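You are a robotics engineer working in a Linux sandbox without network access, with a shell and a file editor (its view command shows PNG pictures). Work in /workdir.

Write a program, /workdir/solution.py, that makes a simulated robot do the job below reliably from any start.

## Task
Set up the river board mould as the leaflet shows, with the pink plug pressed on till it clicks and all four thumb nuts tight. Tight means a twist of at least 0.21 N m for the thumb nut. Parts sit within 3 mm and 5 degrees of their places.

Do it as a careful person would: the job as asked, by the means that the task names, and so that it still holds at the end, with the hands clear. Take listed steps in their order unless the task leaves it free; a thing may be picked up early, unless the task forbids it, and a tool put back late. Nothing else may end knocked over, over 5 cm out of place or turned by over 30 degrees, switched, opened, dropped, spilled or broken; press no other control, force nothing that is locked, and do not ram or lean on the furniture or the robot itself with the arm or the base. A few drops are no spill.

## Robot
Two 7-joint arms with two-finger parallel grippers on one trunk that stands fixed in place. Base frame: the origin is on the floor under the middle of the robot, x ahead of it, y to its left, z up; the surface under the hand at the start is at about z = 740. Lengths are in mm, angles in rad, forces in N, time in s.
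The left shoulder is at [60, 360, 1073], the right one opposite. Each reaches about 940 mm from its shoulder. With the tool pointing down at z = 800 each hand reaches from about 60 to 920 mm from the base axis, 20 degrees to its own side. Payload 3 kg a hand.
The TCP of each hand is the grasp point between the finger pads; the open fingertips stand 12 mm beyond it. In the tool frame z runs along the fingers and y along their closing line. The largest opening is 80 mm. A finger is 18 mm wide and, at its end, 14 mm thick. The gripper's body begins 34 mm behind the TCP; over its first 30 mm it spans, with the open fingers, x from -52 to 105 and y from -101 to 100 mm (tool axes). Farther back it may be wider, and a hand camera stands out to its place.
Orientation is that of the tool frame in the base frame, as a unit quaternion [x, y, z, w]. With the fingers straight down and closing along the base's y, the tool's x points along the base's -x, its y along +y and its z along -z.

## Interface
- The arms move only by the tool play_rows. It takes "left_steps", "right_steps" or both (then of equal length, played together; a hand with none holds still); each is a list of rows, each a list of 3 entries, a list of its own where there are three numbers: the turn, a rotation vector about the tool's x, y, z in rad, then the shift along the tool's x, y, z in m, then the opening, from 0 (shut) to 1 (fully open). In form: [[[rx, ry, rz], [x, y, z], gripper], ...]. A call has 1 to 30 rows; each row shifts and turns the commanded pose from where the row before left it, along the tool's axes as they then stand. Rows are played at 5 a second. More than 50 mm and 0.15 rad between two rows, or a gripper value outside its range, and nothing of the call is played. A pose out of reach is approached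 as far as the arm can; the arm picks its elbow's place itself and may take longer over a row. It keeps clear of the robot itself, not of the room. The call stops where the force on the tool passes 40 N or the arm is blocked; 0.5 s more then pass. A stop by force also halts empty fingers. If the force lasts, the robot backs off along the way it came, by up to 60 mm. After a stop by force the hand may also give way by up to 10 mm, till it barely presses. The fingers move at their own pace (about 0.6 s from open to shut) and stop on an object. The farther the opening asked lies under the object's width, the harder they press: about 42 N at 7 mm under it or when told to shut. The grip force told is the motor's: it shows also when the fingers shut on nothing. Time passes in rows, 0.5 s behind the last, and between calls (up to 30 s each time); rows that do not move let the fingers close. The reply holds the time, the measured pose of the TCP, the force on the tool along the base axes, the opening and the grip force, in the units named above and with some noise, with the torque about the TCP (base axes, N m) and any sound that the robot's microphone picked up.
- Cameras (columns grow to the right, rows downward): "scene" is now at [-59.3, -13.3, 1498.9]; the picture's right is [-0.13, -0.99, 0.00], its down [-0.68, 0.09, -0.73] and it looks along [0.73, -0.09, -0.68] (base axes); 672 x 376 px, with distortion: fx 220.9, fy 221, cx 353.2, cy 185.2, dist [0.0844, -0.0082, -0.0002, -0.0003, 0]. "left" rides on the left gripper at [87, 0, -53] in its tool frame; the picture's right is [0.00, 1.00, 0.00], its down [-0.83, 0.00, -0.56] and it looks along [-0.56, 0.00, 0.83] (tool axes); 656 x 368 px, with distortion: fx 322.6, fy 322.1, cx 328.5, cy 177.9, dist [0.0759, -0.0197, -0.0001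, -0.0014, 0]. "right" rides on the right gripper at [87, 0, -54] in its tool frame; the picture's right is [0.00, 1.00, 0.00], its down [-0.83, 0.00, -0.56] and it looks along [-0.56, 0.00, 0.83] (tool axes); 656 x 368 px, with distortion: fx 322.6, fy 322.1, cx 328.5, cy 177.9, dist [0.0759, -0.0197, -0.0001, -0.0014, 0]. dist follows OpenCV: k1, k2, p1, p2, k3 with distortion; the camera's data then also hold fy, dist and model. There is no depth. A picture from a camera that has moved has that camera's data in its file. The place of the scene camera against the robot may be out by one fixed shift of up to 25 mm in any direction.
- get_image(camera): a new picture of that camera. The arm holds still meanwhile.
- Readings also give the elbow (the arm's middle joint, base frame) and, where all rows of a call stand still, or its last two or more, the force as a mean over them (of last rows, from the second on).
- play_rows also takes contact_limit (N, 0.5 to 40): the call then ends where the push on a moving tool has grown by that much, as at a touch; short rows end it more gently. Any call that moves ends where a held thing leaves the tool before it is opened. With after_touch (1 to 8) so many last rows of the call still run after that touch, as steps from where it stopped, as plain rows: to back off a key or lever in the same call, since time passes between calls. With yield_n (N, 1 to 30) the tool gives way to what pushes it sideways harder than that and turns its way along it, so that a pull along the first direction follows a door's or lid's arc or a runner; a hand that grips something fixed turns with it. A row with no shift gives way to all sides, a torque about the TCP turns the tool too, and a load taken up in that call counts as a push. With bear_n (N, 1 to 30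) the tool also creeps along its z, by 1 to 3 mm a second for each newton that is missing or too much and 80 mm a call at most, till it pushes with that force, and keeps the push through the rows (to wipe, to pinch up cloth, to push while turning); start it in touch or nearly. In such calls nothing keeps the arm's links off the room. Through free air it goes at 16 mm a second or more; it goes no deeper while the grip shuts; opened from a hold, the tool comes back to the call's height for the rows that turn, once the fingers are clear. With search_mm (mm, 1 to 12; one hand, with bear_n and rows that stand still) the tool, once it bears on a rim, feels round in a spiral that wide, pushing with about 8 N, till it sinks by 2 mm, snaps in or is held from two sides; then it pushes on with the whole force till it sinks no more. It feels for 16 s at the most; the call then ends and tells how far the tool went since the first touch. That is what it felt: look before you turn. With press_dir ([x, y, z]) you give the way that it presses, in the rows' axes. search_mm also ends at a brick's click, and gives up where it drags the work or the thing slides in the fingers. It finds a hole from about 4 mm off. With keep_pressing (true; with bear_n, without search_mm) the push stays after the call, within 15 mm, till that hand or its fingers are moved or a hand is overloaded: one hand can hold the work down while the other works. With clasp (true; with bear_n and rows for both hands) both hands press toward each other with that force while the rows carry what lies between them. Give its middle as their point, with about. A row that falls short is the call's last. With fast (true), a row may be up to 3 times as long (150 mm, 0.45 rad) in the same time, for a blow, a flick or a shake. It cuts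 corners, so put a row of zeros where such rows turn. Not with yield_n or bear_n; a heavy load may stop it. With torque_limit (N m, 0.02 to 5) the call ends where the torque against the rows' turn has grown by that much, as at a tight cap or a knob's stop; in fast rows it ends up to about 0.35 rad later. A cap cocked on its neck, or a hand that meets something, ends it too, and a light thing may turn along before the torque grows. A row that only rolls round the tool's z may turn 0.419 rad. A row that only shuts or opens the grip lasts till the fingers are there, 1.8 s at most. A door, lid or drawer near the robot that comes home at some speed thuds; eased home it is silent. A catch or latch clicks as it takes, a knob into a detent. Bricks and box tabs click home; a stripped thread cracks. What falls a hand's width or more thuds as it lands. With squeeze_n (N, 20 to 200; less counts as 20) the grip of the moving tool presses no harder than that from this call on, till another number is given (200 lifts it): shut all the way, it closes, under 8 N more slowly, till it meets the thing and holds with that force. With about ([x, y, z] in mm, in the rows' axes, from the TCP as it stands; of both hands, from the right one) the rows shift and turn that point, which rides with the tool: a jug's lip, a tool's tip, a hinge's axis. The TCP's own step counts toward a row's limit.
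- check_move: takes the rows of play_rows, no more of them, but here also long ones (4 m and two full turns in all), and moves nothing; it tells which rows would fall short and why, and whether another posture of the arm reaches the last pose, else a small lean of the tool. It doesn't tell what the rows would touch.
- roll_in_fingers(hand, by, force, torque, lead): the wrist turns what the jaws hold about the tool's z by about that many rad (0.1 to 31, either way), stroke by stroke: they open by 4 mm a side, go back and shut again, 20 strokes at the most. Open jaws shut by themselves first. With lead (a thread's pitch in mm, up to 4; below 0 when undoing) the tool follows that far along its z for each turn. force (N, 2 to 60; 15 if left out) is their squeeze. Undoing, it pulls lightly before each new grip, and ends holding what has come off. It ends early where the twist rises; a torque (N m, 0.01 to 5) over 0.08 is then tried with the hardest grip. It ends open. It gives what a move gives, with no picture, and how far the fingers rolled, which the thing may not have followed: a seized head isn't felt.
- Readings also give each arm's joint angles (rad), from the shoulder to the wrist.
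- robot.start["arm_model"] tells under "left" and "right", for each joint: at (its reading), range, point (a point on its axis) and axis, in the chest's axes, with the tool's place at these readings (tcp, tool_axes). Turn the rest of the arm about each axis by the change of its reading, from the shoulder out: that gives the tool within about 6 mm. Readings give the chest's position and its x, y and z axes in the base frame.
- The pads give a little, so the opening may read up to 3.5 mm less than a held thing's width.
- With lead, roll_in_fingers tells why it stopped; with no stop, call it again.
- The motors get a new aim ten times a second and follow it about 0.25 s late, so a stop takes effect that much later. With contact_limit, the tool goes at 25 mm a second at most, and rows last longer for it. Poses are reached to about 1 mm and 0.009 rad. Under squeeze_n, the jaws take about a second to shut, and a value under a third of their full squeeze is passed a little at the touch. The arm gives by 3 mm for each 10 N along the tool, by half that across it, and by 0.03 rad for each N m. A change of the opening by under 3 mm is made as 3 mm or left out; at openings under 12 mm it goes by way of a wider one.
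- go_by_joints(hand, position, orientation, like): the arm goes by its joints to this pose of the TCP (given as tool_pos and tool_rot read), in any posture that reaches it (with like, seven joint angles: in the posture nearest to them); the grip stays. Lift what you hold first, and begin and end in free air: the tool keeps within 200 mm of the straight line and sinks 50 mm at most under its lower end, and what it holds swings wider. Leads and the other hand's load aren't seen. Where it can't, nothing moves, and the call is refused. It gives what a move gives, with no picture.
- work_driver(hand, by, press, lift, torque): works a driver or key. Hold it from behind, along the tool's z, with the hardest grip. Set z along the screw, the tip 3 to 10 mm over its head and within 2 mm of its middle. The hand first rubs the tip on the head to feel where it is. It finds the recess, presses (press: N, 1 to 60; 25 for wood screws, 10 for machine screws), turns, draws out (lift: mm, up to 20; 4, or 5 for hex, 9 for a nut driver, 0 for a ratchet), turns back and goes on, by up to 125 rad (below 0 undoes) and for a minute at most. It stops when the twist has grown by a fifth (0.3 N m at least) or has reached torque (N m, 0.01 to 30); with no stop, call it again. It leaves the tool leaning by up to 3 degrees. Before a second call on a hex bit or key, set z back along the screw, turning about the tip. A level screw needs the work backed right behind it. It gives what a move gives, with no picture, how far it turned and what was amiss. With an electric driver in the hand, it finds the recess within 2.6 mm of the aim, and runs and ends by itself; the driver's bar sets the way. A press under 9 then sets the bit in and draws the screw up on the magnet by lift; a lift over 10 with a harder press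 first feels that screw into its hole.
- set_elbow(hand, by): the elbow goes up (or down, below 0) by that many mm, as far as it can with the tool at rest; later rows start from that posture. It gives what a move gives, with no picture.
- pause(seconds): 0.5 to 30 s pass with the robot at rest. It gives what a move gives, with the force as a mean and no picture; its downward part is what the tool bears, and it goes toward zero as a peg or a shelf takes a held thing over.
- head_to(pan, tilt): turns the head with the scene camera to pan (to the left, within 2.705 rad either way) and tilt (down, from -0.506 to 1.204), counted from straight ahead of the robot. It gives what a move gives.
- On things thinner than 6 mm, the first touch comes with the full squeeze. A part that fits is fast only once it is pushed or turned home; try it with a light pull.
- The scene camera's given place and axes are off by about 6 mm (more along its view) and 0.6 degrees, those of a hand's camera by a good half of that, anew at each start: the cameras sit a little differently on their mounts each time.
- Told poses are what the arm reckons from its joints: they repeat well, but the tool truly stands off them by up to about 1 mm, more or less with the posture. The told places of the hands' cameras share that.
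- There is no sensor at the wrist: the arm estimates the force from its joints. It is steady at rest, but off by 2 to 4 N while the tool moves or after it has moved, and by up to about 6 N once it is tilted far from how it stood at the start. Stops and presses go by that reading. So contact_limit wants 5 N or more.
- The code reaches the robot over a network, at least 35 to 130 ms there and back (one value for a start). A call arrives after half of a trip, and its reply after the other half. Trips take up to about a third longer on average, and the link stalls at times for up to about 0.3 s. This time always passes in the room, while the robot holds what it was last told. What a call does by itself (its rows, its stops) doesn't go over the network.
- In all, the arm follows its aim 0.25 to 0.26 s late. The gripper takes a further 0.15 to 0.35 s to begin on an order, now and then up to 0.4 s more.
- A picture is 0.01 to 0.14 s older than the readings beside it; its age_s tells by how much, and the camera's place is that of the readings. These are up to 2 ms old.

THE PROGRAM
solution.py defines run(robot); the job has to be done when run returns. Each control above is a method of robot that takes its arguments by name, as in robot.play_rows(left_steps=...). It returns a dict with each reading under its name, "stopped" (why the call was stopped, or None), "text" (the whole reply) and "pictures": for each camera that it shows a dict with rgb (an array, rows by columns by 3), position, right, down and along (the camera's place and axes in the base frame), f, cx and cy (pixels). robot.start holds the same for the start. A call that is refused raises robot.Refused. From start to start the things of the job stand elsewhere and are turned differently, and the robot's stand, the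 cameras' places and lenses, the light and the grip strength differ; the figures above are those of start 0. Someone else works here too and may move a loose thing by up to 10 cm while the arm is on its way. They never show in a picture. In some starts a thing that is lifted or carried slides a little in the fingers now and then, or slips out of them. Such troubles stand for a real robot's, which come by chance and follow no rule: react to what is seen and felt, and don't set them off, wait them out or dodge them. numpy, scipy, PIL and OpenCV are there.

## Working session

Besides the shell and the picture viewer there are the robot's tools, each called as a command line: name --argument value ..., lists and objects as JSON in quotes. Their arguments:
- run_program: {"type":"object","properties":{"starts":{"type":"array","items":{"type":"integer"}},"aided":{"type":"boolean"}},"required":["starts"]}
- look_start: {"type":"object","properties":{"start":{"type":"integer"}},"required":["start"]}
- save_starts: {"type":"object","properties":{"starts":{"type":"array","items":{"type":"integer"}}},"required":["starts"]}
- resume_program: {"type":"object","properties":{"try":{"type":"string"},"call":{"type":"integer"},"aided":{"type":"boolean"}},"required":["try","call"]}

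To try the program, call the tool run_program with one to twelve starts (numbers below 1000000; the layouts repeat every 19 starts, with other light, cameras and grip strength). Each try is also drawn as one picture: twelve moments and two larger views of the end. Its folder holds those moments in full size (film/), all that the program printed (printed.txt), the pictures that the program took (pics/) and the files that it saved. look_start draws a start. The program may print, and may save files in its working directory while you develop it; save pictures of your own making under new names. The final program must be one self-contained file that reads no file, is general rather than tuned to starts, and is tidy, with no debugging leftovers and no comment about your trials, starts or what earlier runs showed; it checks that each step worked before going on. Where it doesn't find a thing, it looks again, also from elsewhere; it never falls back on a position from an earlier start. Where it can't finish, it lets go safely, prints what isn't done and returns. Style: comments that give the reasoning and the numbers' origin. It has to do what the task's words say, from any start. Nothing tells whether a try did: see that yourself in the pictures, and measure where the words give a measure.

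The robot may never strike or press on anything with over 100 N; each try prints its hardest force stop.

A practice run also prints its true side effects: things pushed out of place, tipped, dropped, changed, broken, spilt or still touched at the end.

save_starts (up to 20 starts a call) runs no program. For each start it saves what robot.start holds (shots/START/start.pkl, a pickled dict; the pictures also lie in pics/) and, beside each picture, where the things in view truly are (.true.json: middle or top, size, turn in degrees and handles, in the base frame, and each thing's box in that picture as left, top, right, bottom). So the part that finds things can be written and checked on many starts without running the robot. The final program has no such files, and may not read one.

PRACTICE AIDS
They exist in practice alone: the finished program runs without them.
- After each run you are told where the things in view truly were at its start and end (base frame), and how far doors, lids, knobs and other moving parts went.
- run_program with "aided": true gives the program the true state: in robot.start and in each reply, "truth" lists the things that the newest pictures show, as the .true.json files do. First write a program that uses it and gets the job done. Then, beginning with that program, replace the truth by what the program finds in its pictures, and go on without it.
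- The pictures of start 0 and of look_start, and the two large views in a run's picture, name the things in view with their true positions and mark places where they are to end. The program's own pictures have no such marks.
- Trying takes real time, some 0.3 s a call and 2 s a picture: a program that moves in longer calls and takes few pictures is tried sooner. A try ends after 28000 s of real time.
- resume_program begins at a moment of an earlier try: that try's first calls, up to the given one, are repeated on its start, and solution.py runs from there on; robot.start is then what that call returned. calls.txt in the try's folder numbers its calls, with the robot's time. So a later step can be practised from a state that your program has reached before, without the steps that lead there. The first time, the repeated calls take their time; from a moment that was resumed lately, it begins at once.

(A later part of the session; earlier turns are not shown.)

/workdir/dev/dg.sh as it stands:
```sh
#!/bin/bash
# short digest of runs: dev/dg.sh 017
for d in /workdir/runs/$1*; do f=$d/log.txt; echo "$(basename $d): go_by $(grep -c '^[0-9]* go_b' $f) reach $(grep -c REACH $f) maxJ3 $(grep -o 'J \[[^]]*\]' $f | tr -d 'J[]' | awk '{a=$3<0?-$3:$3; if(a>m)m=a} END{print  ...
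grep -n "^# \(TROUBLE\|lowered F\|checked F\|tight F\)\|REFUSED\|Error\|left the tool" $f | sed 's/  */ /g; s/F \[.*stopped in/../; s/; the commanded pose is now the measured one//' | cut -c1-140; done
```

run_program --starts '[65,66,67,68,69,70,71,72,73,74,75,76]'

```text
start 65: the program ran to its end; ended at 1573 s after 507 calls; force stops 0; side effects: none; picture: runs/041_start65/film.png
truly, at the start (base frame, mm): mould base middle [728.0, -125.0, 792.0], turned -89.0 degrees; long wall middle [771.0, 62.0, 770.0], turned -179.0 degrees; end wall middle [840.0, 192.0, 770.0], turned -89.0 degrees; walnut slab middle [745.0, 124.0, 762.0], turned 1.0 degrees; press block middle [690.0, 190.0, 760.0], turned -89.0 degrees; clamp bar middle [814.0, 247.0, 765.0], turned -89.0 degrees; long wall middle [776.0, -310.0, 770.0], turned 1.0 degrees; end wall middle [847.0, -438.0, 770.0], turned -89.0 degrees; maple slab middle [752.0, -374.0, 762.0], turned -179.0 degrees; press block middle [697.0, -440.0, 760.0], turned -89.0 degrees; clamp bar middle [823.0, -493.0, 765.0], turned -89.0 degrees; thick washer middle [778.0, 304.0, 761.0], turned -89.0 degrees; thick washer middle [843.0, 305.0, 761.0], turned -89.0 degrees; thick washer middle [789.0, -552.0, 761.0], turned -89.0 degrees; thick washer middle [854.0, -551.0, 761.0], turned -89.0 degrees; thumb nut middle [686.0, 247.0, 760.0], turned 1.0 degrees
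truly, at the end (base frame, mm): mould base middle [726.0, -124.0, 792.0], turned -89.0 degrees; long wall middle [658.0, -125.0, 790.0], turned -89.0 degrees; end wall middle [724.0, -9.0, 790.0], turned -90.0 degrees; walnut slab middle [691.0, -125.0, 782.0], turned -89.0 degrees; press block middle [725.0, -70.0, 800.0], turned -89.0 degrees; clamp bar middle [725.0, -69.0, 813.0], turned -89.0 degrees; long wall middle [793.0, -123.0, 790.0], turned 91.0 degrees; end wall middle [727.0, -240.0, 790.0], turned -90.0 degrees; maple slab middle [759.0, -126.0, 782.0], turned 91.0 degrees; press block middle [727.0, -179.0, 800.0], turned -89.0 degrees; clamp bar middle [725.0, -180.0, 813.0], turned -90.0 degrees; thick washer middle [659.0, -70.0, 819.0], turned -119.0 degrees; thick washer middle [659.0, -180.0, 819.0], turned -134.0 degrees; thick washer middle [793.0, -178.0, 819.0], turned -59.0 degrees; thick washer middle [792.0, -68.0, 819.0], turned -59.0 degrees; thumb nut middle [658.0, -70.0, 829.0], turned -47.0 degrees
The mould is set up.

start 66: the program ran to its end; ended at 1572 s after 510 calls; force stops 0; side effects: none; picture: runs/041_start66/film.png
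truly, at the start (base frame, mm): mould base middle [719.0, -124.0, 792.0], turned -90.0 degrees; long wall middle [765.0, 62.0, 770.0], turned 180.0 degrees; end wall middle [836.0, 190.0, 770.0], turned -90.0 degrees; walnut slab middle [741.0, 125.0, 762.0], turned 0.0 degrees; press block middle [686.0, 191.0, 760.0], turned -90.0 degrees; clamp bar middle [812.0, 245.0, 765.0], turned -90.0 degrees; long wall middle [763.0, -310.0, 770.0], turned 0.0 degrees; end wall middle [832.0, -440.0, 770.0], turned -90.0 degrees; maple slab middle [737.0, -373.0, 762.0], turned 180.0 degrees; press block middle [682.0, -439.0, 760.0], turned -90.0 degrees; clamp bar middle [806.0, -495.0, 765.0], turned -90.0 degrees; thick washer middle [777.0, 304.0, 761.0], turned -90.0 degrees; thick washer middle [842.0, 303.0, 761.0], turned -90.0 degrees; thick washer middle [771.0, -552.0, 761.0], turned -90.0 degrees; thick washer middle [836.0, -553.0, 761.0], turned -90.0 degrees; thumb nut middle [684.0, 248.0, 760.0], turned 0.0 degrees
truly, at the end (base frame, mm): mould base middle [716.0, -124.0, 792.0], turned -90.0 degrees; long wall middle [649.0, -124.0, 790.0], turned -90.0 degrees; end wall middle [718.0, -8.0, 790.0], turned -90.0 degrees; walnut slab middle [681.0, -124.0, 782.0], turned -90.0 degrees; press block middle [717.0, -69.0, 800.0], turned -90.0 degrees; clamp bar middle [716.0, -69.0, 813.0], turned -91.0 degrees; long wall middle [783.0, -125.0, 790.0], turned 89.0 degrees; end wall middle [716.0, -240.0, 790.0], turned -90.0 degrees; maple slab middle [750.0, -124.0, 782.0], turned 90.0 degrees; press block middle [716.0, -179.0, 800.0], turned -90.0 degrees; clamp bar middle [715.0, -179.0, 813.0], turned -90.0 degrees; thick washer middle [649.0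, -68.0, 819.0], turned -121.0 degrees; thick washer middle [648.0, -178.0, 819.0], turned -136.0 degrees; thick washer middle [782.0, -179.0, 819.0], turned -38.0 degrees; thick washer middle [784.0, -69.0, 819.0], turned -35.0 degrees; thumb nut middle [783.0, -69.0, 829.0], turned -151.0 degrees
The mould is set up.

start 67: the program ran to its end; ended at 1947 s after 804 calls; force stops 0; side effects: none; picture: runs/041_start67/film.png
truly, at the start (base frame, mm): mould base middle [692.0, -154.0, 792.0], turned -92.0 degrees; long wall middle [743.0, 30.0, 770.0], turned 178.0 degrees; end wall middle [818.0, 157.0, 770.0], turned -92.0 degrees; walnut slab middle [720.0, 93.0, 762.0], turned -2.0 degrees; press block middle [668.0, 162.0, 760.0], turned -92.0 degrees; clamp bar middle [794.0, 212.0, 765.0], turned -92.0 degrees; long wall middle [731.0, -342.0, 770.0], turned -2.0 degrees; end wall middle [797.0, -473.0, 770.0], turned -92.0 degrees; maple slab middle [704.0, -404.0, 762.0], turned 178.0 degrees; press block middle [647.0, -468.0, 760.0], turned -92.0 degrees; clamp bar middle [770.0, -527.0, 765.0], turned -92.0 degrees; thick washer middle [761.0, 272.0, 761.0], turned -92.0 degrees; thick washer middle [826.0, 269.0, 761.0], turned -92.0 degrees; thick washer middle [733.0, -584.0, 761.0], turned -92.0 degrees; thick washer middle [798.0, -586.0, 761.0], turned -92.0 degrees; thumb nut middle [666.0, 219.0, 760.0], turned -2.0 degrees
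truly, at the end (base frame, mm): mould base middle [692.0, -153.0, 792.0], turned -92.0 degrees; long wall middle [625.0, -151.0, 790.0], turned -92.0 degrees; end wall middle [697.0, -37.0, 790.0], turned -92.0 degrees; walnut slab middle [657.0, -153.0, 782.0], turned -92.0 degrees; press block middle [694.0, -98.0, 800.0], turned -92.0 degrees; clamp bar middle [694.0, -98.0, 813.0], turned -92.0 degrees; long wall middle [760.0, -155.0, 790.0], turned 88.0 degrees; end wall middle [689.0, -269.0, 790.0], turned -92.0 degrees; maple slab middle [726.0, -154.0, 782.0], turned 88.0 degrees; press block middle [690.0, -209.0, 800.0], turned -92.0 degrees; clamp bar middle [690.0, -208.0, 813.0], turned 88.0 degrees; thick washer middle [628.0, -96.0, 819.0], turned -122.0 degrees; thick washer middle [623.0, -206.0, 819.0], turned -138.0 degrees; thick washer middle [732.0, -646.0, 741.0], turned -59.0 degrees; thumb nut middle [666.0, 220.0, 760.0], turned -2.0 degrees; thumb nut middle [691.0, 278.0, 760.0], turned -2.0 degrees
Trying again: the part slipped out of the right hand.
Trying again: the washer is not where it was.
Trying again: the washer is not where it was.
Trying again: the washer is not where it was.
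Trying again: the fingers missed the washer.
Trying again: the washer would not go in.
Trying again: the fingers missed the washer.
Trying again: no washer is to be seen.
Trying again: the fingers missed the washer.
Trying again: no hand can lay the washer flat.
Trying again: the fingers missed the washer.
Trying again: no hand can lay the washer flat.
Trying again: no hand can lay the washer flat.
Not done: no hand can lay the washer flat; 2 x washer not put in; 4 x thumb nut not put in.

start 68: the program ran to its end; ended at 1624 s after 543 calls; force stops 0; side effects: none; picture: runs/041_start68/film.png
truly, at the start (base frame, mm): mould base middle [716.0, -136.0, 792.0], turned -94.0 degrees; long wall middle [773.0, 46.0, 770.0], turned 176.0 degrees; end wall middle [851.0, 170.0, 770.0], turned -94.0 degrees; walnut slab middle [752.0, 110.0, 762.0], turned -4.0 degrees; press block middle [702.0, 180.0, 760.0], turned -94.0 degrees; clamp bar middle [830.0, 227.0, 765.0], turned -94.0 degrees; long wall middle [749.0, -325.0, 770.0], turned -4.0 degrees; end wall middle [810.0, -458.0, 770.0], turned -94.0 degrees; maple slab middle [720.0, -387.0, 762.0], turned 176.0 degrees; press block middle [660.0, -449.0, 760.0], turned -94.0 degrees; clamp bar middle [782.0, -512.0, 765.0], turned -94.0 degrees; thick washer middle [799.0, 287.0, 761.0], turned -94.0 degrees; thick washer middle [864.0, 283.0, 761.0], turned -94.0 degrees; thick washer middle [743.0, -567.0, 761.0], turned -94.0 degrees; thick washer middle [808.0, -571.0, 761.0], turned -94.0 degrees; thumb nut middle [703.0, 237.0, 760.0], turned -4.0 degrees
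truly, at the end (base frame, mm): mould base middle [713.0, -137.0, 792.0], turned -94.0 degrees; long wall middle [647.0, -132.0, 790.0], turned -93.0 degrees; end wall middle [721.0, -21.0, 790.0], turned -94.0 degrees; walnut slab middle [679.0, -135.0, 782.0], turned -94.0 degrees; press block middle [717.0, -81.0, 800.0], turned -94.0 degrees; clamp bar middle [717.0, -81.0, 813.0], turned -94.0 degrees; long wall middle [780.0, -140.0, 790.0], turned 86.0 degrees; end wall middle [707.0, -252.0, 790.0], turned -94.0 degrees; maple slab middle [748.0, -139.0, 782.0], turned 86.0 degrees; press block middle [711.0, -192.0, 800.0], turned -94.0 degrees; clamp bar middle [710.0, -191.0, 813.0], turned -94.0 degrees; thick washer middle [651.0, -77.0, 819.0], turned -124.0 degrees; thick washer middle [643.0, -187.0, 819.0], turned -139.0 degrees; thick washer middle [777.0, -196.0, 819.0], turned -59.0 degrees; thick washer middle [785.0, -86.0, 819.0], turned -49.0 degrees; thumb nut middle [784.0, -86.0, 829.0], turned -92.0 degrees
Trying again: the press block lies off its place.
The mould is set up.

start 69: the program ran to its end; ended at 1578 s after 497 calls; force stops 0; side effects: none; picture: runs/041_start69/film.png
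truly, at the start (base frame, mm): mould base middle [706.0, -121.0, 792.0], turned -87.0 degrees; long wall middle [740.0, 68.0, 770.0], turned -177.0 degrees; end wall middle [803.0, 200.0, 770.0], turned -87.0 degrees; walnut slab middle [712.0, 129.0, 762.0], turned 3.0 degrees; press block middle [653.0, 192.0, 760.0], turned -87.0 degrees; clamp bar middle [774.0, 254.0, 765.0], turned -87.0 degrees; long wall middle [762.0, -304.0, 770.0], turned 3.0 degrees; end wall middle [839.0, -429.0, 770.0], turned -87.0 degrees; maple slab middle [741.0, -368.0, 762.0], turned -177.0 degrees; press block middle [690.0, -437.0, 760.0], turned -87.0 degrees; clamp bar middle [818.0, -485.0, 765.0], turned -87.0 degrees; thick washer middle [736.0, 310.0, 761.0], turned -87.0 degrees; thick washer middle [801.0, 314.0, 761.0], turned -87.0 degrees; thick washer middle [786.0, -545.0, 761.0], turned -87.0 degrees; thick washer middle [851.0, -541.0, 761.0], turned -87.0 degrees; thumb nut middle [647.0, 248.0, 760.0], turned 3.0 degrees
truly, at the end (base frame, mm): mould base middle [704.0, -120.0, 792.0], turned -88.0 degrees; long wall middle [637.0, -122.0, 790.0], turned -88.0 degrees; end wall middle [700.0, -4.0, 790.0], turned -88.0 degrees; walnut slab middle [669.0, -123.0, 782.0], turned -88.0 degrees; press block middle [702.0, -66.0, 800.0], turned -87.0 degrees; clamp bar middle [702.0, -65.0, 813.0], turned -88.0 degrees; long wall middle [772.0, -117.0, 790.0], turned 92.0 degrees; end wall middle [710.0, -235.0, 790.0], turned -88.0 degrees; maple slab middle [738.0, -119.0, 782.0], turned 93.0 degrees; press block middle [706.0, -174.0, 800.0], turned -88.0 degrees; clamp bar middle [705.0, -175.0, 813.0], turned -87.0 degrees; thick washer middle [635.0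, -68.0, 819.0], turned -112.0 degrees; thick washer middle [640.0, -177.0, 819.0], turned -132.0 degrees; thick washer middle [769.0, -62.0, 819.0], turned -52.0 degrees; thick washer middle [774.0, -172.0, 819.0], turned -65.0 degrees; thumb nut middle [639.0, -178.0, 829.0], turned -61.0 degrees
The mould is set up.

start 70: the program ran to its end; ended at 1516 s after 503 calls; force stops 0; side effects: none; picture: runs/041_start70/film.png
truly, at the start (base frame, mm): mould base middle [709.0, -176.0, 792.0], turned -91.0 degrees; long wall middle [759.0, 9.0, 770.0], turned 179.0 degrees; end wall middle [832.0, 136.0, 770.0], turned -91.0 degrees; walnut slab middle [736.0, 72.0, 762.0], turned -1.0 degrees; press block middle [682.0, 140.0, 760.0], turned -91.0 degrees; clamp bar middle [809.0, 192.0, 765.0], turned -91.0 degrees; long wall middle [750.0, -363.0, 770.0], turned -1.0 degrees; end wall middle [817.0, -494.0, 770.0], turned -91.0 degrees; maple slab middle [723.0, -426.0, 762.0], turned 179.0 degrees; press block middle [667.0, -490.0, 760.0], turned -91.0 degrees; clamp bar middle [790.0, -548.0, 765.0], turned -91.0 degrees; thick washer middle [775.0, 251.0, 761.0], turned -91.0 degrees; thick washer middle [840.0, 249.0, 761.0], turned -91.0 degrees; thick washer middle [754.0, -605.0, 761.0], turned -91.0 degrees; thick washer middle [819.0, -607.0, 761.0], turned -91.0 degrees; thumb nut middle [681.0, 197.0, 760.0], turned -1.0 degrees
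truly, at the end (base frame, mm): mould base middle [708.0, -176.0, 792.0], turned -92.0 degrees; long wall middle [641.0, -175.0, 790.0], turned -91.0 degrees; end wall middle [711.0, -60.0, 790.0], turned -91.0 degrees; walnut slab middle [673.0, -176.0, 782.0], turned -92.0 degrees; press block middle [706.0, -232.0, 800.0], turned -91.0 degrees; clamp bar middle [709.0, -121.0, 813.0], turned -92.0 degrees; long wall middle [775.0, -177.0, 790.0], turned 89.0 degrees; end wall middle [705.0, -291.0, 790.0], turned -91.0 degrees; maple slab middle [742.0, -176.0, 782.0], turned 89.0 degrees; press block middle [709.0, -121.0, 800.0], turned -91.0 degrees; clamp bar middle [706.0, -230.0, 813.0], turned -91.0 degrees; thick washer middle [642.0, -118.0, 819.0], turned -136.0 degrees; thick washer middle [639.0, -229.0, 819.0], turned -136.0 degrees; thick washer middle [776.0, -123.0, 819.0], turned -52.0 degrees; thick washer middle [774.0, -232.0, 819.0], turned -60.0 degrees; thumb nut middle [642.0, -119.0, 829.0], turned -59.0 degrees
The mould is set up.

start 71: the program ran to its end; ended at 1619 s after 527 calls; force stops 0; side effects: none; picture: runs/041_start71/film.png
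truly, at the start (base frame, mm): mould base middle [712.0, -151.0, 792.0], turned -92.0 degrees; long wall middle [765.0, 33.0, 770.0], turned 178.0 degrees; end wall middle [840.0, 159.0, 770.0], turned -92.0 degrees; walnut slab middle [743.0, 97.0, 762.0], turned -2.0 degrees; press block middle [690.0, 165.0, 760.0], turned -92.0 degrees; clamp bar middle [817.0, 215.0, 765.0], turned -92.0 degrees; long wall middle [750.0, -338.0, 770.0], turned -2.0 degrees; end wall middle [814.0, -470.0, 770.0], turned -92.0 degrees; maple slab middle [722.0, -401.0, 762.0], turned 178.0 degrees; press block middle [664.0, -464.0, 760.0], turned -92.0 degrees; clamp bar middle [787.0, -524.0, 765.0], turned -92.0 degrees; thick washer middle [785.0, 275.0, 761.0], turned -92.0 degrees; thick washer middle [850.0, 272.0, 761.0], turned -92.0 degrees; thick washer middle [750.0, -581.0, 761.0], turned -92.0 degrees; thick washer middle [815.0, -583.0, 761.0], turned -92.0 degrees; thumb nut middle [690.0, 223.0, 760.0], turned -2.0 degrees
truly, at the end (base frame, mm): mould base middle [711.0, -150.0, 792.0], turned -92.0 degrees; long wall middle [644.0, -148.0, 790.0], turned -92.0 degrees; end wall middle [716.0, -34.0, 790.0], turned -92.0 degrees; walnut slab middle [676.0, -150.0, 782.0], turned -92.0 degrees; press block middle [713.0, -95.0, 800.0], turned -92.0 degrees; clamp bar middle [712.0, -95.0, 813.0], turned -92.0 degrees; long wall middle [778.0, -152.0, 790.0], turned 88.0 degrees; end wall middle [708.0, -266.0, 790.0], turned -92.0 degrees; maple slab middle [745.0, -152.0, 782.0], turned 88.0 degrees; press block middle [709.0, -206.0, 800.0], turned -92.0 degrees; clamp bar middle [708.0, -205.0, 813.0], turned -92.0 degrees; thick washer middle [646.0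, -93.0, 819.0], turned -122.0 degrees; thick washer middle [642.0, -203.0, 819.0], turned -138.0 degrees; thick washer middle [780.0, -98.0, 819.0], turned -67.0 degrees; thick washer middle [776.0, -207.0, 819.0], turned -52.0 degrees; thumb nut middle [780.0, -98.0, 829.0], turned -167.0 degrees
Trying again: the thumb nut is not where it was.
The mould is set up.

start 72: the program ran to its end; ended at 1654 s after 558 calls; force stops 0; side effects: none; picture: runs/041_start72/film.png
truly, at the start (base frame, mm): mould base middle [741.0, -147.0, 792.0], turned -90.0 degrees; long wall middle [785.0, 39.0, 770.0], turned -180.0 degrees; end wall middle [855.0, 168.0, 770.0], turned -90.0 degrees; walnut slab middle [760.0, 102.0, 762.0], turned 0.0 degrees; press block middle [705.0, 168.0, 760.0], turned -90.0 degrees; clamp bar middle [830.0, 223.0, 765.0], turned -90.0 degrees; long wall middle [786.0, -333.0, 770.0], turned 0.0 degrees; end wall middle [856.0, -462.0, 770.0], turned -90.0 degrees; maple slab middle [761.0, -396.0, 762.0], turned -180.0 degrees; press block middle [706.0, -462.0, 760.0], turned -90.0 degrees; clamp bar middle [831.0, -517.0, 765.0], turned -90.0 degrees; thick washer middle [795.0, 281.0, 761.0], turned -90.0 degrees; thick washer middle [860.0, 281.0, 761.0], turned -90.0 degrees; thick washer middle [796.0, -575.0, 761.0], turned -90.0 degrees; thick washer middle [861.0, -575.0, 761.0], turned -90.0 degrees; thumb nut middle [702.0, 225.0, 760.0], turned 0.0 degrees
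truly, at the end (base frame, mm): mould base middle [738.0, -147.0, 792.0], turned -90.0 degrees; long wall middle [671.0, -148.0, 790.0], turned -90.0 degrees; end wall middle [739.0, -32.0, 790.0], turned -90.0 degrees; walnut slab middle [703.0, -148.0, 782.0], turned -90.0 degrees; press block middle [738.0, -92.0, 800.0], turned -90.0 degrees; clamp bar middle [739.0, -92.0, 813.0], turned -90.0 degrees; long wall middle [806.0, -147.0, 790.0], turned 90.0 degrees; end wall middle [738.0, -263.0, 790.0], turned -90.0 degrees; maple slab middle [772.0, -148.0, 782.0], turned 90.0 degrees; press block middle [738.0, -201.0, 800.0], turned -90.0 degrees; clamp bar middle [738.0, -202.0, 813.0], turned -90.0 degrees; thick washer middle [672.0, -92.0, 819.0], turned -119.0 degrees; thick washer middle [671.0, -202.0, 819.0], turned -161.0 degrees; thick washer middle [805.0, -202.0, 819.0], turned -52.0 degrees; thick washer middle [805.0, -92.0, 819.0], turned -54.0 degrees; thumb nut middle [671.0, -92.0, 829.0], turned -48.0 degrees
Trying again: the part slipped out of the right hand.
Trying again: the part slipped out of the right hand.
The mould is set up.

start 73: the program ran to its end; ended at 1618 s after 534 calls; force stops 0; side effects: none; picture: runs/041_start73/film.png
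truly, at the start (base frame, mm): mould base middle [718.0, -155.0, 792.0], turned -93.0 degrees; long wall middle [773.0, 28.0, 770.0], turned 177.0 degrees; end wall middle [849.0, 154.0, 770.0], turned -93.0 degrees; walnut slab middle [751.0, 92.0, 762.0], turned -3.0 degrees; press block middle [700.0, 161.0, 760.0], turned -93.0 degrees; clamp bar middle [827.0, 210.0, 765.0], turned -93.0 degrees; long wall middle [753.0, -343.0, 770.0], turned -3.0 degrees; end wall middle [816.0, -475.0, 770.0], turned -93.0 degrees; maple slab middle [725.0, -405.0, 762.0], turned 177.0 degrees; press block middle [667.0, -468.0, 760.0], turned -93.0 degrees; clamp bar middle [789.0, -529.0, 765.0], turned -93.0 degrees; thick washer middle [795.0, 270.0, 761.0], turned -93.0 degrees; thick washer middle [860.0, 266.0, 761.0], turned -93.0 degrees; thick washer middle [751.0, -585.0, 761.0], turned -93.0 degrees; thick washer middle [816.0, -589.0, 761.0], turned -93.0 degrees; thumb nut middle [700.0, 219.0, 760.0], turned -3.0 degrees
truly, at the end (base frame, mm): mould base middle [717.0, -156.0, 792.0], turned -93.0 degrees; long wall middle [650.0, -152.0, 790.0], turned -93.0 degrees; end wall middle [724.0, -40.0, 790.0], turned -93.0 degrees; walnut slab middle [682.0, -154.0, 782.0], turned -93.0 degrees; press block middle [720.0, -101.0, 800.0], turned -93.0 degrees; clamp bar middle [719.0, -101.0, 813.0], turned -94.0 degrees; long wall middle [784.0, -159.0, 790.0], turned 87.0 degrees; end wall middle [711.0, -271.0, 790.0], turned -93.0 degrees; maple slab middle [751.0, -157.0, 782.0], turned 87.0 degrees; press block middle [714.0, -211.0, 800.0], turned -94.0 degrees; clamp bar middle [714.0, -210.0, 813.0], turned -93.0 degrees; thick washer middle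 [654.0, -97.0, 819.0], turned -124.0 degrees; thick washer middle [647.0, -207.0, 819.0], turned -138.0 degrees; thick washer middle [781.0, -214.0, 819.0], turned -67.0 degrees; thick washer middle [787.0, -105.0, 819.0], turned -53.0 degrees; thumb nut middle [787.0, -105.0, 829.0], turned -171.0 degrees
Trying again: the thumb nut is not where it was.
The mould is set up.

start 74: the program ran to its end; ended at 1702 s after 567 calls; force stops 0; side effects: none; picture: runs/041_start74/film.png
truly, at the start (base frame, mm): mould base middle [700.0, -145.0, 792.0], turned -89.0 degrees; long wall middle [743.0, 41.0, 770.0], turned -179.0 degrees; end wall middle [811.0, 171.0, 770.0], turned -89.0 degrees; walnut slab middle [717.0, 104.0, 762.0], turned 1.0 degrees; press block middle [661.0, 170.0, 760.0], turned -89.0 degrees; clamp bar middle [786.0, 226.0, 765.0], turned -89.0 degrees; long wall middle [747.0, -330.0, 770.0], turned 1.0 degrees; end wall middle [818.0, -459.0, 770.0], turned -89.0 degrees; maple slab middle [723.0, -394.0, 762.0], turned -179.0 degrees; press block middle [668.0, -460.0, 760.0], turned -89.0 degrees; clamp bar middle [794.0, -514.0, 765.0], turned -89.0 degrees; thick washer middle [750.0, 284.0, 761.0], turned -89.0 degrees; thick washer middle [815.0, 284.0, 761.0], turned -89.0 degrees; thick washer middle [760.0, -572.0, 761.0], turned -89.0 degrees; thick washer middle [825.0, -572.0, 761.0], turned -89.0 degrees; thumb nut middle [658.0, 227.0, 760.0], turned 1.0 degrees
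truly, at the end (base frame, mm): mould base middle [698.0, -145.0, 792.0], turned -90.0 degrees; long wall middle [631.0, -145.0, 790.0], turned -90.0 degrees; end wall middle [697.0, -29.0, 790.0], turned -90.0 degrees; walnut slab middle [663.0, -146.0, 782.0], turned -89.0 degrees; press block middle [697.0, -90.0, 800.0], turned -90.0 degrees; clamp bar middle [697.0, -90.0, 813.0], turned -90.0 degrees; long wall middle [766.0, -144.0, 790.0], turned 90.0 degrees; end wall middle [699.0, -261.0, 790.0], turned -89.0 degrees; maple slab middle [732.0, -145.0, 782.0], turned 90.0 degrees; press block middle [698.0, -200.0, 800.0], turned -90.0 degrees; clamp bar middle [698.0, -200.0, 813.0], turned -90.0 degrees; thick washer middle [631.0, -91.0, 819.0], turned -134.0 degrees; thick washer middle [632.0, -201.0, 819.0], turned -135.0 degrees; thick washer middle [764.0, -90.0, 819.0], turned -49.0 degrees; thick washer middle [766.0, -200.0, 819.0], turned -49.0 degrees; thumb nut middle [631.0, -91.0, 829.0], turned -64.0 degrees
Trying again: the part slipped out of the left hand.
Trying again: the part slipped out of the right hand.
Trying again: the part slipped out of the right hand.
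The mould is set up.

start 75: the program ran to its end; ended at 1595 s after 528 calls; force stops 0; side effects: none; picture: runs/041_start75/film.png
truly, at the start (base frame, mm): mould base middle [698.0, -147.0, 792.0], turned -90.0 degrees; long wall middle [743.0, 39.0, 770.0], turned -180.0 degrees; end wall middle [813.0, 168.0, 770.0], turned -90.0 degrees; walnut slab middle [718.0, 101.0, 762.0], turned 0.0 degrees; press block middle [663.0, 168.0, 760.0], turned -90.0 degrees; clamp bar middle [788.0, 223.0, 765.0], turned -90.0 degrees; long wall middle [744.0, -333.0, 770.0], turned 0.0 degrees; end wall middle [814.0, -462.0, 770.0], turned -90.0 degrees; maple slab middle [719.0, -397.0, 762.0], turned -180.0 degrees; press block middle [664.0, -462.0, 760.0], turned -90.0 degrees; clamp bar middle [789.0, -517.0, 765.0], turned -90.0 degrees; thick washer middle [753.0, 281.0, 761.0], turned -90.0 degrees; thick washer middle [818.0, 281.0, 761.0], turned -90.0 degrees; thick washer middle [754.0, -575.0, 761.0], turned -90.0 degrees; thick washer middle [819.0, -575.0, 761.0], turned -90.0 degrees; thumb nut middle [660.0, 225.0, 760.0], turned 0.0 degrees
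truly, at the end (base frame, mm): mould base middle [696.0, -147.0, 792.0], turned -90.0 degrees; long wall middle [629.0, -147.0, 790.0], turned -89.0 degrees; end wall middle [695.0, -32.0, 790.0], turned -90.0 degrees; walnut slab middle [661.0, -148.0, 782.0], turned -90.0 degrees; press block middle [695.0, -92.0, 800.0], turned -90.0 degrees; clamp bar middle [696.0, -92.0, 813.0], turned -90.0 degrees; long wall middle [763.0, -147.0, 790.0], turned 90.0 degrees; end wall middle [697.0, -263.0, 790.0], turned -90.0 degrees; maple slab middle [730.0, -147.0, 782.0], turned 90.0 degrees; press block middle [696.0, -202.0, 800.0], turned -90.0 degrees; clamp bar middle [695.0, -202.0, 813.0], turned -89.0 degrees; thick washer middle [629.0, -92.0, 819.0], turned -135.0 degrees; thick washer middle [629.0, -202.0, 819.0], turned -135.0 degrees; thick washer middle [762.0, -92.0, 819.0], turned -40.0 degrees; thick washer middle [763.0, -201.0, 819.0], turned -35.0 degrees; thumb nut middle [629.0, -93.0, 829.0], turned -59.0 degrees
Trying again: the walnut slab is not where it was.
The mould is set up.

start 76: the program ran to its end; ended at 1537 s after 493 calls; force stops 0; side effects: none; picture: runs/041_start76/film.png
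truly, at the start (base frame, mm): mould base middle [707.0, -113.0, 792.0], turned -88.0 degrees; long wall middle [745.0, 75.0, 770.0], turned -178.0 degrees; end wall middle [810.0, 206.0, 770.0], turned -88.0 degrees; walnut slab middle [718.0, 136.0, 762.0], turned 2.0 degrees; press block middle [660.0, 201.0, 760.0], turned -88.0 degrees; clamp bar middle [783.0, 260.0, 765.0], turned -88.0 degrees; long wall middle [759.0, -297.0, 770.0], turned 2.0 degrees; end wall middle [834.0, -423.0, 770.0], turned -88.0 degrees; maple slab middle [736.0, -361.0, 762.0], turned -178.0 degrees; press block middle [684.0, -429.0, 760.0], turned -88.0 degrees; clamp bar middle [811.0, -479.0, 765.0], turned -88.0 degrees; thick washer middle [746.0, 317.0, 761.0], turned -88.0 degrees; thick washer middle [811.0, 319.0, 761.0], turned -88.0 degrees; thick washer middle [778.0, -538.0, 761.0], turned -88.0 degrees; thick washer middle [843.0, -536.0, 761.0], turned -88.0 degrees; thumb nut middle [655.0, 258.0, 760.0], turned 2.0 degrees
truly, at the end (base frame, mm): mould base middle [705.0, -113.0, 792.0], turned -88.0 degrees; long wall middle [638.0, -115.0, 790.0], turned -88.0 degrees; end wall middle [701.0, 3.0, 790.0], turned -88.0 degrees; walnut slab middle [671.0, -115.0, 782.0], turned -88.0 degrees; press block middle [704.0, -58.0, 800.0], turned -88.0 degrees; clamp bar middle [704.0, -58.0, 813.0], turned -88.0 degrees; long wall middle [773.0, -110.0, 790.0], turned 92.0 degrees; end wall middle [710.0, -229.0, 790.0], turned -88.0 degrees; maple slab middle [739.0, -112.0, 782.0], turned 92.0 degrees; press block middle [707.0, -168.0, 800.0], turned -88.0 degrees; clamp bar middle [707.0, -168.0, 813.0], turned -88.0 degrees; thick washer middle [637.0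, -60.0, 819.0], turned -133.0 degrees; thick washer middle [640.0, -170.0, 819.0], turned -133.0 degrees; thick washer middle [775.0, -165.0, 819.0], turned -53.0 degrees; thick washer middle [771.0, -55.0, 819.0], turned -47.0 degrees; thumb nut middle [637.0, -60.0, 829.0], turned -57.0 degrees
The mould is set up.
```

```bash
cd /workdir; dev/dg.sh 041; grep -nE "^# (====|stock|TROUBLE|   )" runs/041_start67/log.txt | tail -62 | sed 's/stic\[.*//; s/\[ *-\?[0-9.]* *-\?[0-9.]* *-\?[0-9.]* *-\?[0-9.]* *-\?[0-9.]* *-\?[0-9.]*\] \[.*\]$//' | cut -c1-190
```

```text
041_start65: go_by 5 reach 0 maxJ3 0.7 tight 4 0 thuds
041_start66: go_by 10 reach 0 maxJ3 0.8 tight 4 0 thuds
041_start67: go_by 29 reach 0 maxJ3 0.9 tight 0 0 thuds
239:# lowered False rise 61.0 [ 0.74 -0.27 4.38 -0.28 0. -0.16]
500:299 play {right: 11} t 570.7 [ 789.6 -528.3 884.7] .. row 11 (right hand): the held thing left the tool 
501:# TROUBLE take the part slipped out of the right hand
588:# TROUBLE take the washer is not where it was
610:# TROUBLE take the washer is not where it was
686:# TROUBLE take the washer is not where it was
712:# TROUBLE take the fingers missed the washer
780:# lowered False rise 9.9 [ 2.47 0.69 14.01 -0.1 -0.3 -0.12]
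801:# lowered False rise 9.9 [ 1.75 0.45 13.99 0.01 -0.28 0.5 ]
822:# lowered False rise 9.9 [ 2.08 0. 13.87 0.41 -0.7 -0.04]
823:# TROUBLE fit_part the washer would not go in
868:# TROUBLE take the fingers missed the washer
936:# TROUBLE choose no washer is to be seen
984:# TROUBLE take the fingers missed the washer
1024:# TROUBLE push_over no hand can lay the washer flat
1051:# TROUBLE take the fingers missed the washer
1086:# TROUBLE push_over no hand can lay the washer flat
1121:# TROUBLE push_over no hand can lay the washer flat
1156:# TROUBLE push_over no hand can lay the washer flat
041_start68: go_by 4 reach 0 maxJ3 0.8 tight 4 0 thuds
377:# checked False press block [-1.01 2.2 0.04 -0. -0. -1.8 ] sup 1.00
378:# TROUBLE fit_part the press block lies off its place
041_start69: go_by 8 reach 0 maxJ3 0.7 tight 4 0 thuds
041_start70: go_by 5 reach 0 maxJ3 0.7 tight 4 0 thuds
041_start71: go_by 6 reach 0 maxJ3 0.8 tight 4 0 thuds
645:# TROUBLE take the thumb nut is not where it was
041_start72: go_by 4 reach 0 maxJ3 0.7 tight 4 1 thuds
117:77 play {right: 11} t 175.6 [ 751.8 -391.8 887.1] .. row 11 (right hand): the held thing left the tool heard: thud
118:# TROUBLE take the part slipped out of the right hand
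455:276 play {right: 11} t 546.1 [ 806.6 -516.1 833.1] .. row 7 (right hand): the held thing left the tool 
456:# TROUBLE take the part slipped out of the right hand
041_start73: go_by 18 reach 0 maxJ3 0.7 tight 4 0 thuds
803:# TROUBLE take the thumb nut is not where it was
041_start74: go_by 6 reach 0 maxJ3 0.8 tight 4 1 thuds
249:150 play {left: 15} t 314.7 [738.9 65.2 888.8] .. row 7 (left hand): the held thing left the tool heard: thud
250:# TROUBLE fit_part the part slipped out of the left hand
329:204 play {right: 10} t 423.0 [ 794. -459.6 847.6] .. row 7 (right hand): the held thing left the tool 
330:# TROUBLE take the part slipped out of the right hand
711:421 play {right: 18} t 807.9 [ 701.3 -289. 886.3] .. row 11 (right hand): the held thing left the tool 
712:# TROUBLE fit_part the part slipped out of the right hand
041_start75: go_by 7 reach 0 maxJ3 0.7 tight 4 0 thuds
73:# TROUBLE take the walnut slab is not where it was
041_start76: go_by 8 reach 0 maxJ3 0.8 tight 4 0 thuds
198:# ==== long wall [ 45. 186.] -> [-67.   0.] left [ 0.  0. 35.] [-91.89  -0.     0.  ] 556.89
269:# ==== end wall [116. 314.] -> [  0. 116.] left [-0.48  0.   34.95] [-1.76  0.   -5.  ] 644.98
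318:# ==== end wall [ 115. -317.] -> [   0. -116.] right [-25.   0.  35.] [-1.86  0.    0.  ] 689.67
367:# ==== press block [-35. 316.] -> [ 0.  55.5] left [-0.52  0.   15.95] [-1.88  0.   -5.  ] 737.93
409:# ==== press block [ -35. -317.] -> [  0.  -55.5] right [25.  0. 16.] [-1.88  0.    0.  ] 766.62
450:# ==== clamp bar [ 90. 371.] -> [ 0. 55.] left [-0.7   0.   13.95] [-1.97  0.   -5.  ] 796.97
489:# ==== clamp bar [  91. -372.] -> [  0. -55.] right [20.  0. 14.] [-1.87  0.    0.  ] 824.15
501:# TROUBLE take the part slipped out of the right hand
533:# stock 74s [ 691.92 -153.58  750.96   -0.     -0.     -1.89] {} 
534:#    thum[-16,431,1,0] thum[-14,-432,0,0] thum[-39,372,1,0] thum[-38,-373,0,0] wash[55,-424,8,0] wash[120,-432,8,0] wash[120,428,9,0] wash[55,428,9,0] clam[109,-411,0,178] 
535:# ==== clamp bar [ 109. -411.] -> [  0. -55.] right [-20.   0.  14.] [-1.89 -0.   -0.  ] 909.42
581:# ==== washer [  56. -424.] -> [67. 55.] right [0. 0. 9.] [13.09 -0.   -0.  ] 954.29
588:# TROUBLE take the washer is not where it was
604:# stock 22s [ 691.9  -153.61  750.96    0.     -0.     -1.84] {} 
605:#    thum[-15,432,1,0] thum[-15,-432,0,0] thum[-38,372,1,0] thum[-38,-373,0,0] wash[62,-428,9,0] wash[120,-431,8,0] wash[121,428,9,0] wash[56,428,9,0] 
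606:# ==== washer [  62. -428.] -> [67. 55.] right [0. 0. 9.] [13.16  0.   -0.  ] 981.81
610:# TROUBLE take the washer is not where it was
643:# stock 88s [ 691.82 -153.42  750.96    0.      0.     -1.81] {} 
644:#    thum[-15,431,1,0] thum[-15,-431,1,0] thum[-38,372,1,0] thum[-38,-373,1,0] wash[119,-431,8,0] wash[120,428,10,0] wash[55,428,9,0] wash[46,-476,11,0] 
645:# ==== washer [ 55. 428.] -> [-67.  55.] left [0. 0. 9.] [-31.81   0.     0.  ] 1074.05
680:# ==== washer [  46. -476.] -> [67. 55.] right [0. 0. 9.] [13.08  0.   -0.  ] 1110.68
686:# TROUBLE take the washer is not where it was
701:# stock 24s [ 691.78 -153.2   750.96    0.      0.     -1.84] {} 
702:#    thum[-15,431,2,0] thum[-14,-432,1,0] thum[-38,372,1,0] thum[-38,-373,0,0] wash[120,-429,8,0] wash[119,428,10,0] wash[48,-476,11,0] 
703:# ==== washer [  48. -476.] -> [67. 55.] right [0. 0. 9.] [13.16  0.   -0.  ] 1139.81
712:# TROUBLE take the fingers missed the washer
744:# stock 91s [ 691.93 -153.77  750.96    0.      0.     -1.85] {'washer': 1} 
745:#    thum[-15,432,1,0] thum[-15,-432,0,0] thum[-38,373,1,0] thum[-38,-373,0,0] wash[118,-426,8,0] wash[120,429,9,0] 
746:# ==== washer [ 118. -426.] -> [ 67. -55.] right [0. 0. 9.] [13.15 -0.    0.  ] 1239.67
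823:# TROUBLE fit_part the washer would not go in
857:# stock 80s [ 691.72 -152.68  750.96    0.      0.     -1.81] {'washer': 1} 
858:#    thum[-15,431,1,0] thum[-14,-431,0,0] thum[-38,372,1,0] thum[-37,-372,0,0] wash[120,428,9,0] wash[52,-490,-2,0] 
859:# ==== washer [  52. -490.] -> [ 67. -55.] right [ 0.   0.  12.4] [13.19  0.    0.  ] 1479.23
868:# TROUBLE take the fingers missed the washer
902:# stock 75s [ 691.79 -152.81  750.96    0.      0.     -1.87] {'washer': 2} 
903:#    thum[-16,432,1,0] thum[-14,-431,0,0] thum[-39,373,1,0] thum[-37,-372,0,0] wash[119,429,9,0] 
904:# ==== washer [119. 429.] -> [-67. -55.] left [-1.29  0.    8.82] [-46.87  -0.   -10.  ] 1570.2
936:# TROUBLE choose no washer is to be seen
973:# stock 57s [ 691.83 -152.55  750.96    0.      0.     -1.85] {} 
974:#    thum[-16,431,1,0] thum[-14,-431,0,0] thum[-39,372,1,0] thum[-37,-372,1,0] wash[53,-490,-2,0] wash[93,-54,9,75] 
975:# ==== washer [  53. -490.] -> [ 67. -55.] right [ 0.   0.  12.4] [13.15  0.   -0.  ] 1652.7
984:# TROUBLE take the fingers missed the washer
1021:# stock 74s [ 691.85 -152.17  750.96    0.      0.     -1.86] {'washer': 1} 
1022:#    thum[-16,431,1,0] thum[-14,-432,0,0] thum[-39,372,1,0] thum[-37,-373,0,0] wash[94,-54,8,75] 
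1023:# ==== PUSH washer 
1024:# TROUBLE push_over no hand can lay the washer flat
1040:# stock 23s [ 691.96 -152.37  750.96    0.      0.     -1.86] {} 
1041:#    thum[-16,432,1,0] thum[-14,-432,1,0] thum[-39,373,1,0] thum[-37,-373,1,0] wash[94,-54,8,75] wash[52,-490,-1,0] 
1042:# ==== washer [  52. -490.] -> [ 67. -55.] right [ 0.   0.  12.4] [13.14  0.    0.  ] 1759.62
1051:# TROUBLE take the fingers missed the washer
1083:# stock 62s [ 691.67 -152.4   750.96    0.      0.     -1.85] {'washer': 1} 
1084:#    thum[-16,432,1,0] thum[-14,-432,0,0] thum[-38,372,1,0] thum[-37,-373,0,0] wash[93,-54,8,75] 
1085:# ==== PUSH washer 
1086:# TROUBLE push_over no hand can lay the washer flat
1118:# stock 72s [ 691.73 -152.53  750.96    0.      0.     -1.77] {'washer': 1} 
1119:#    thum[-15,432,1,0] thum[-15,-432,0,0] thum[-38,373,1,0] thum[-38,-373,0,0] wash[94,-54,9,75] 
1120:# ==== PUSH washer 
1121:# TROUBLE push_over no hand can lay the washer flat
1153:# stock 73s [ 691.77 -152.57  750.96    0.      0.     -1.82] {'washer': 1} 
1154:#    thum[-15,432,2,0] thum[-14,-432,0,0] thum[-38,373,1,0] thum[-38,-373,0,0] wash[93,-54,8,75] 
1155:# ==== PUSH washer 
1156:# TROUBLE push_over no hand can lay the washer flat
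```

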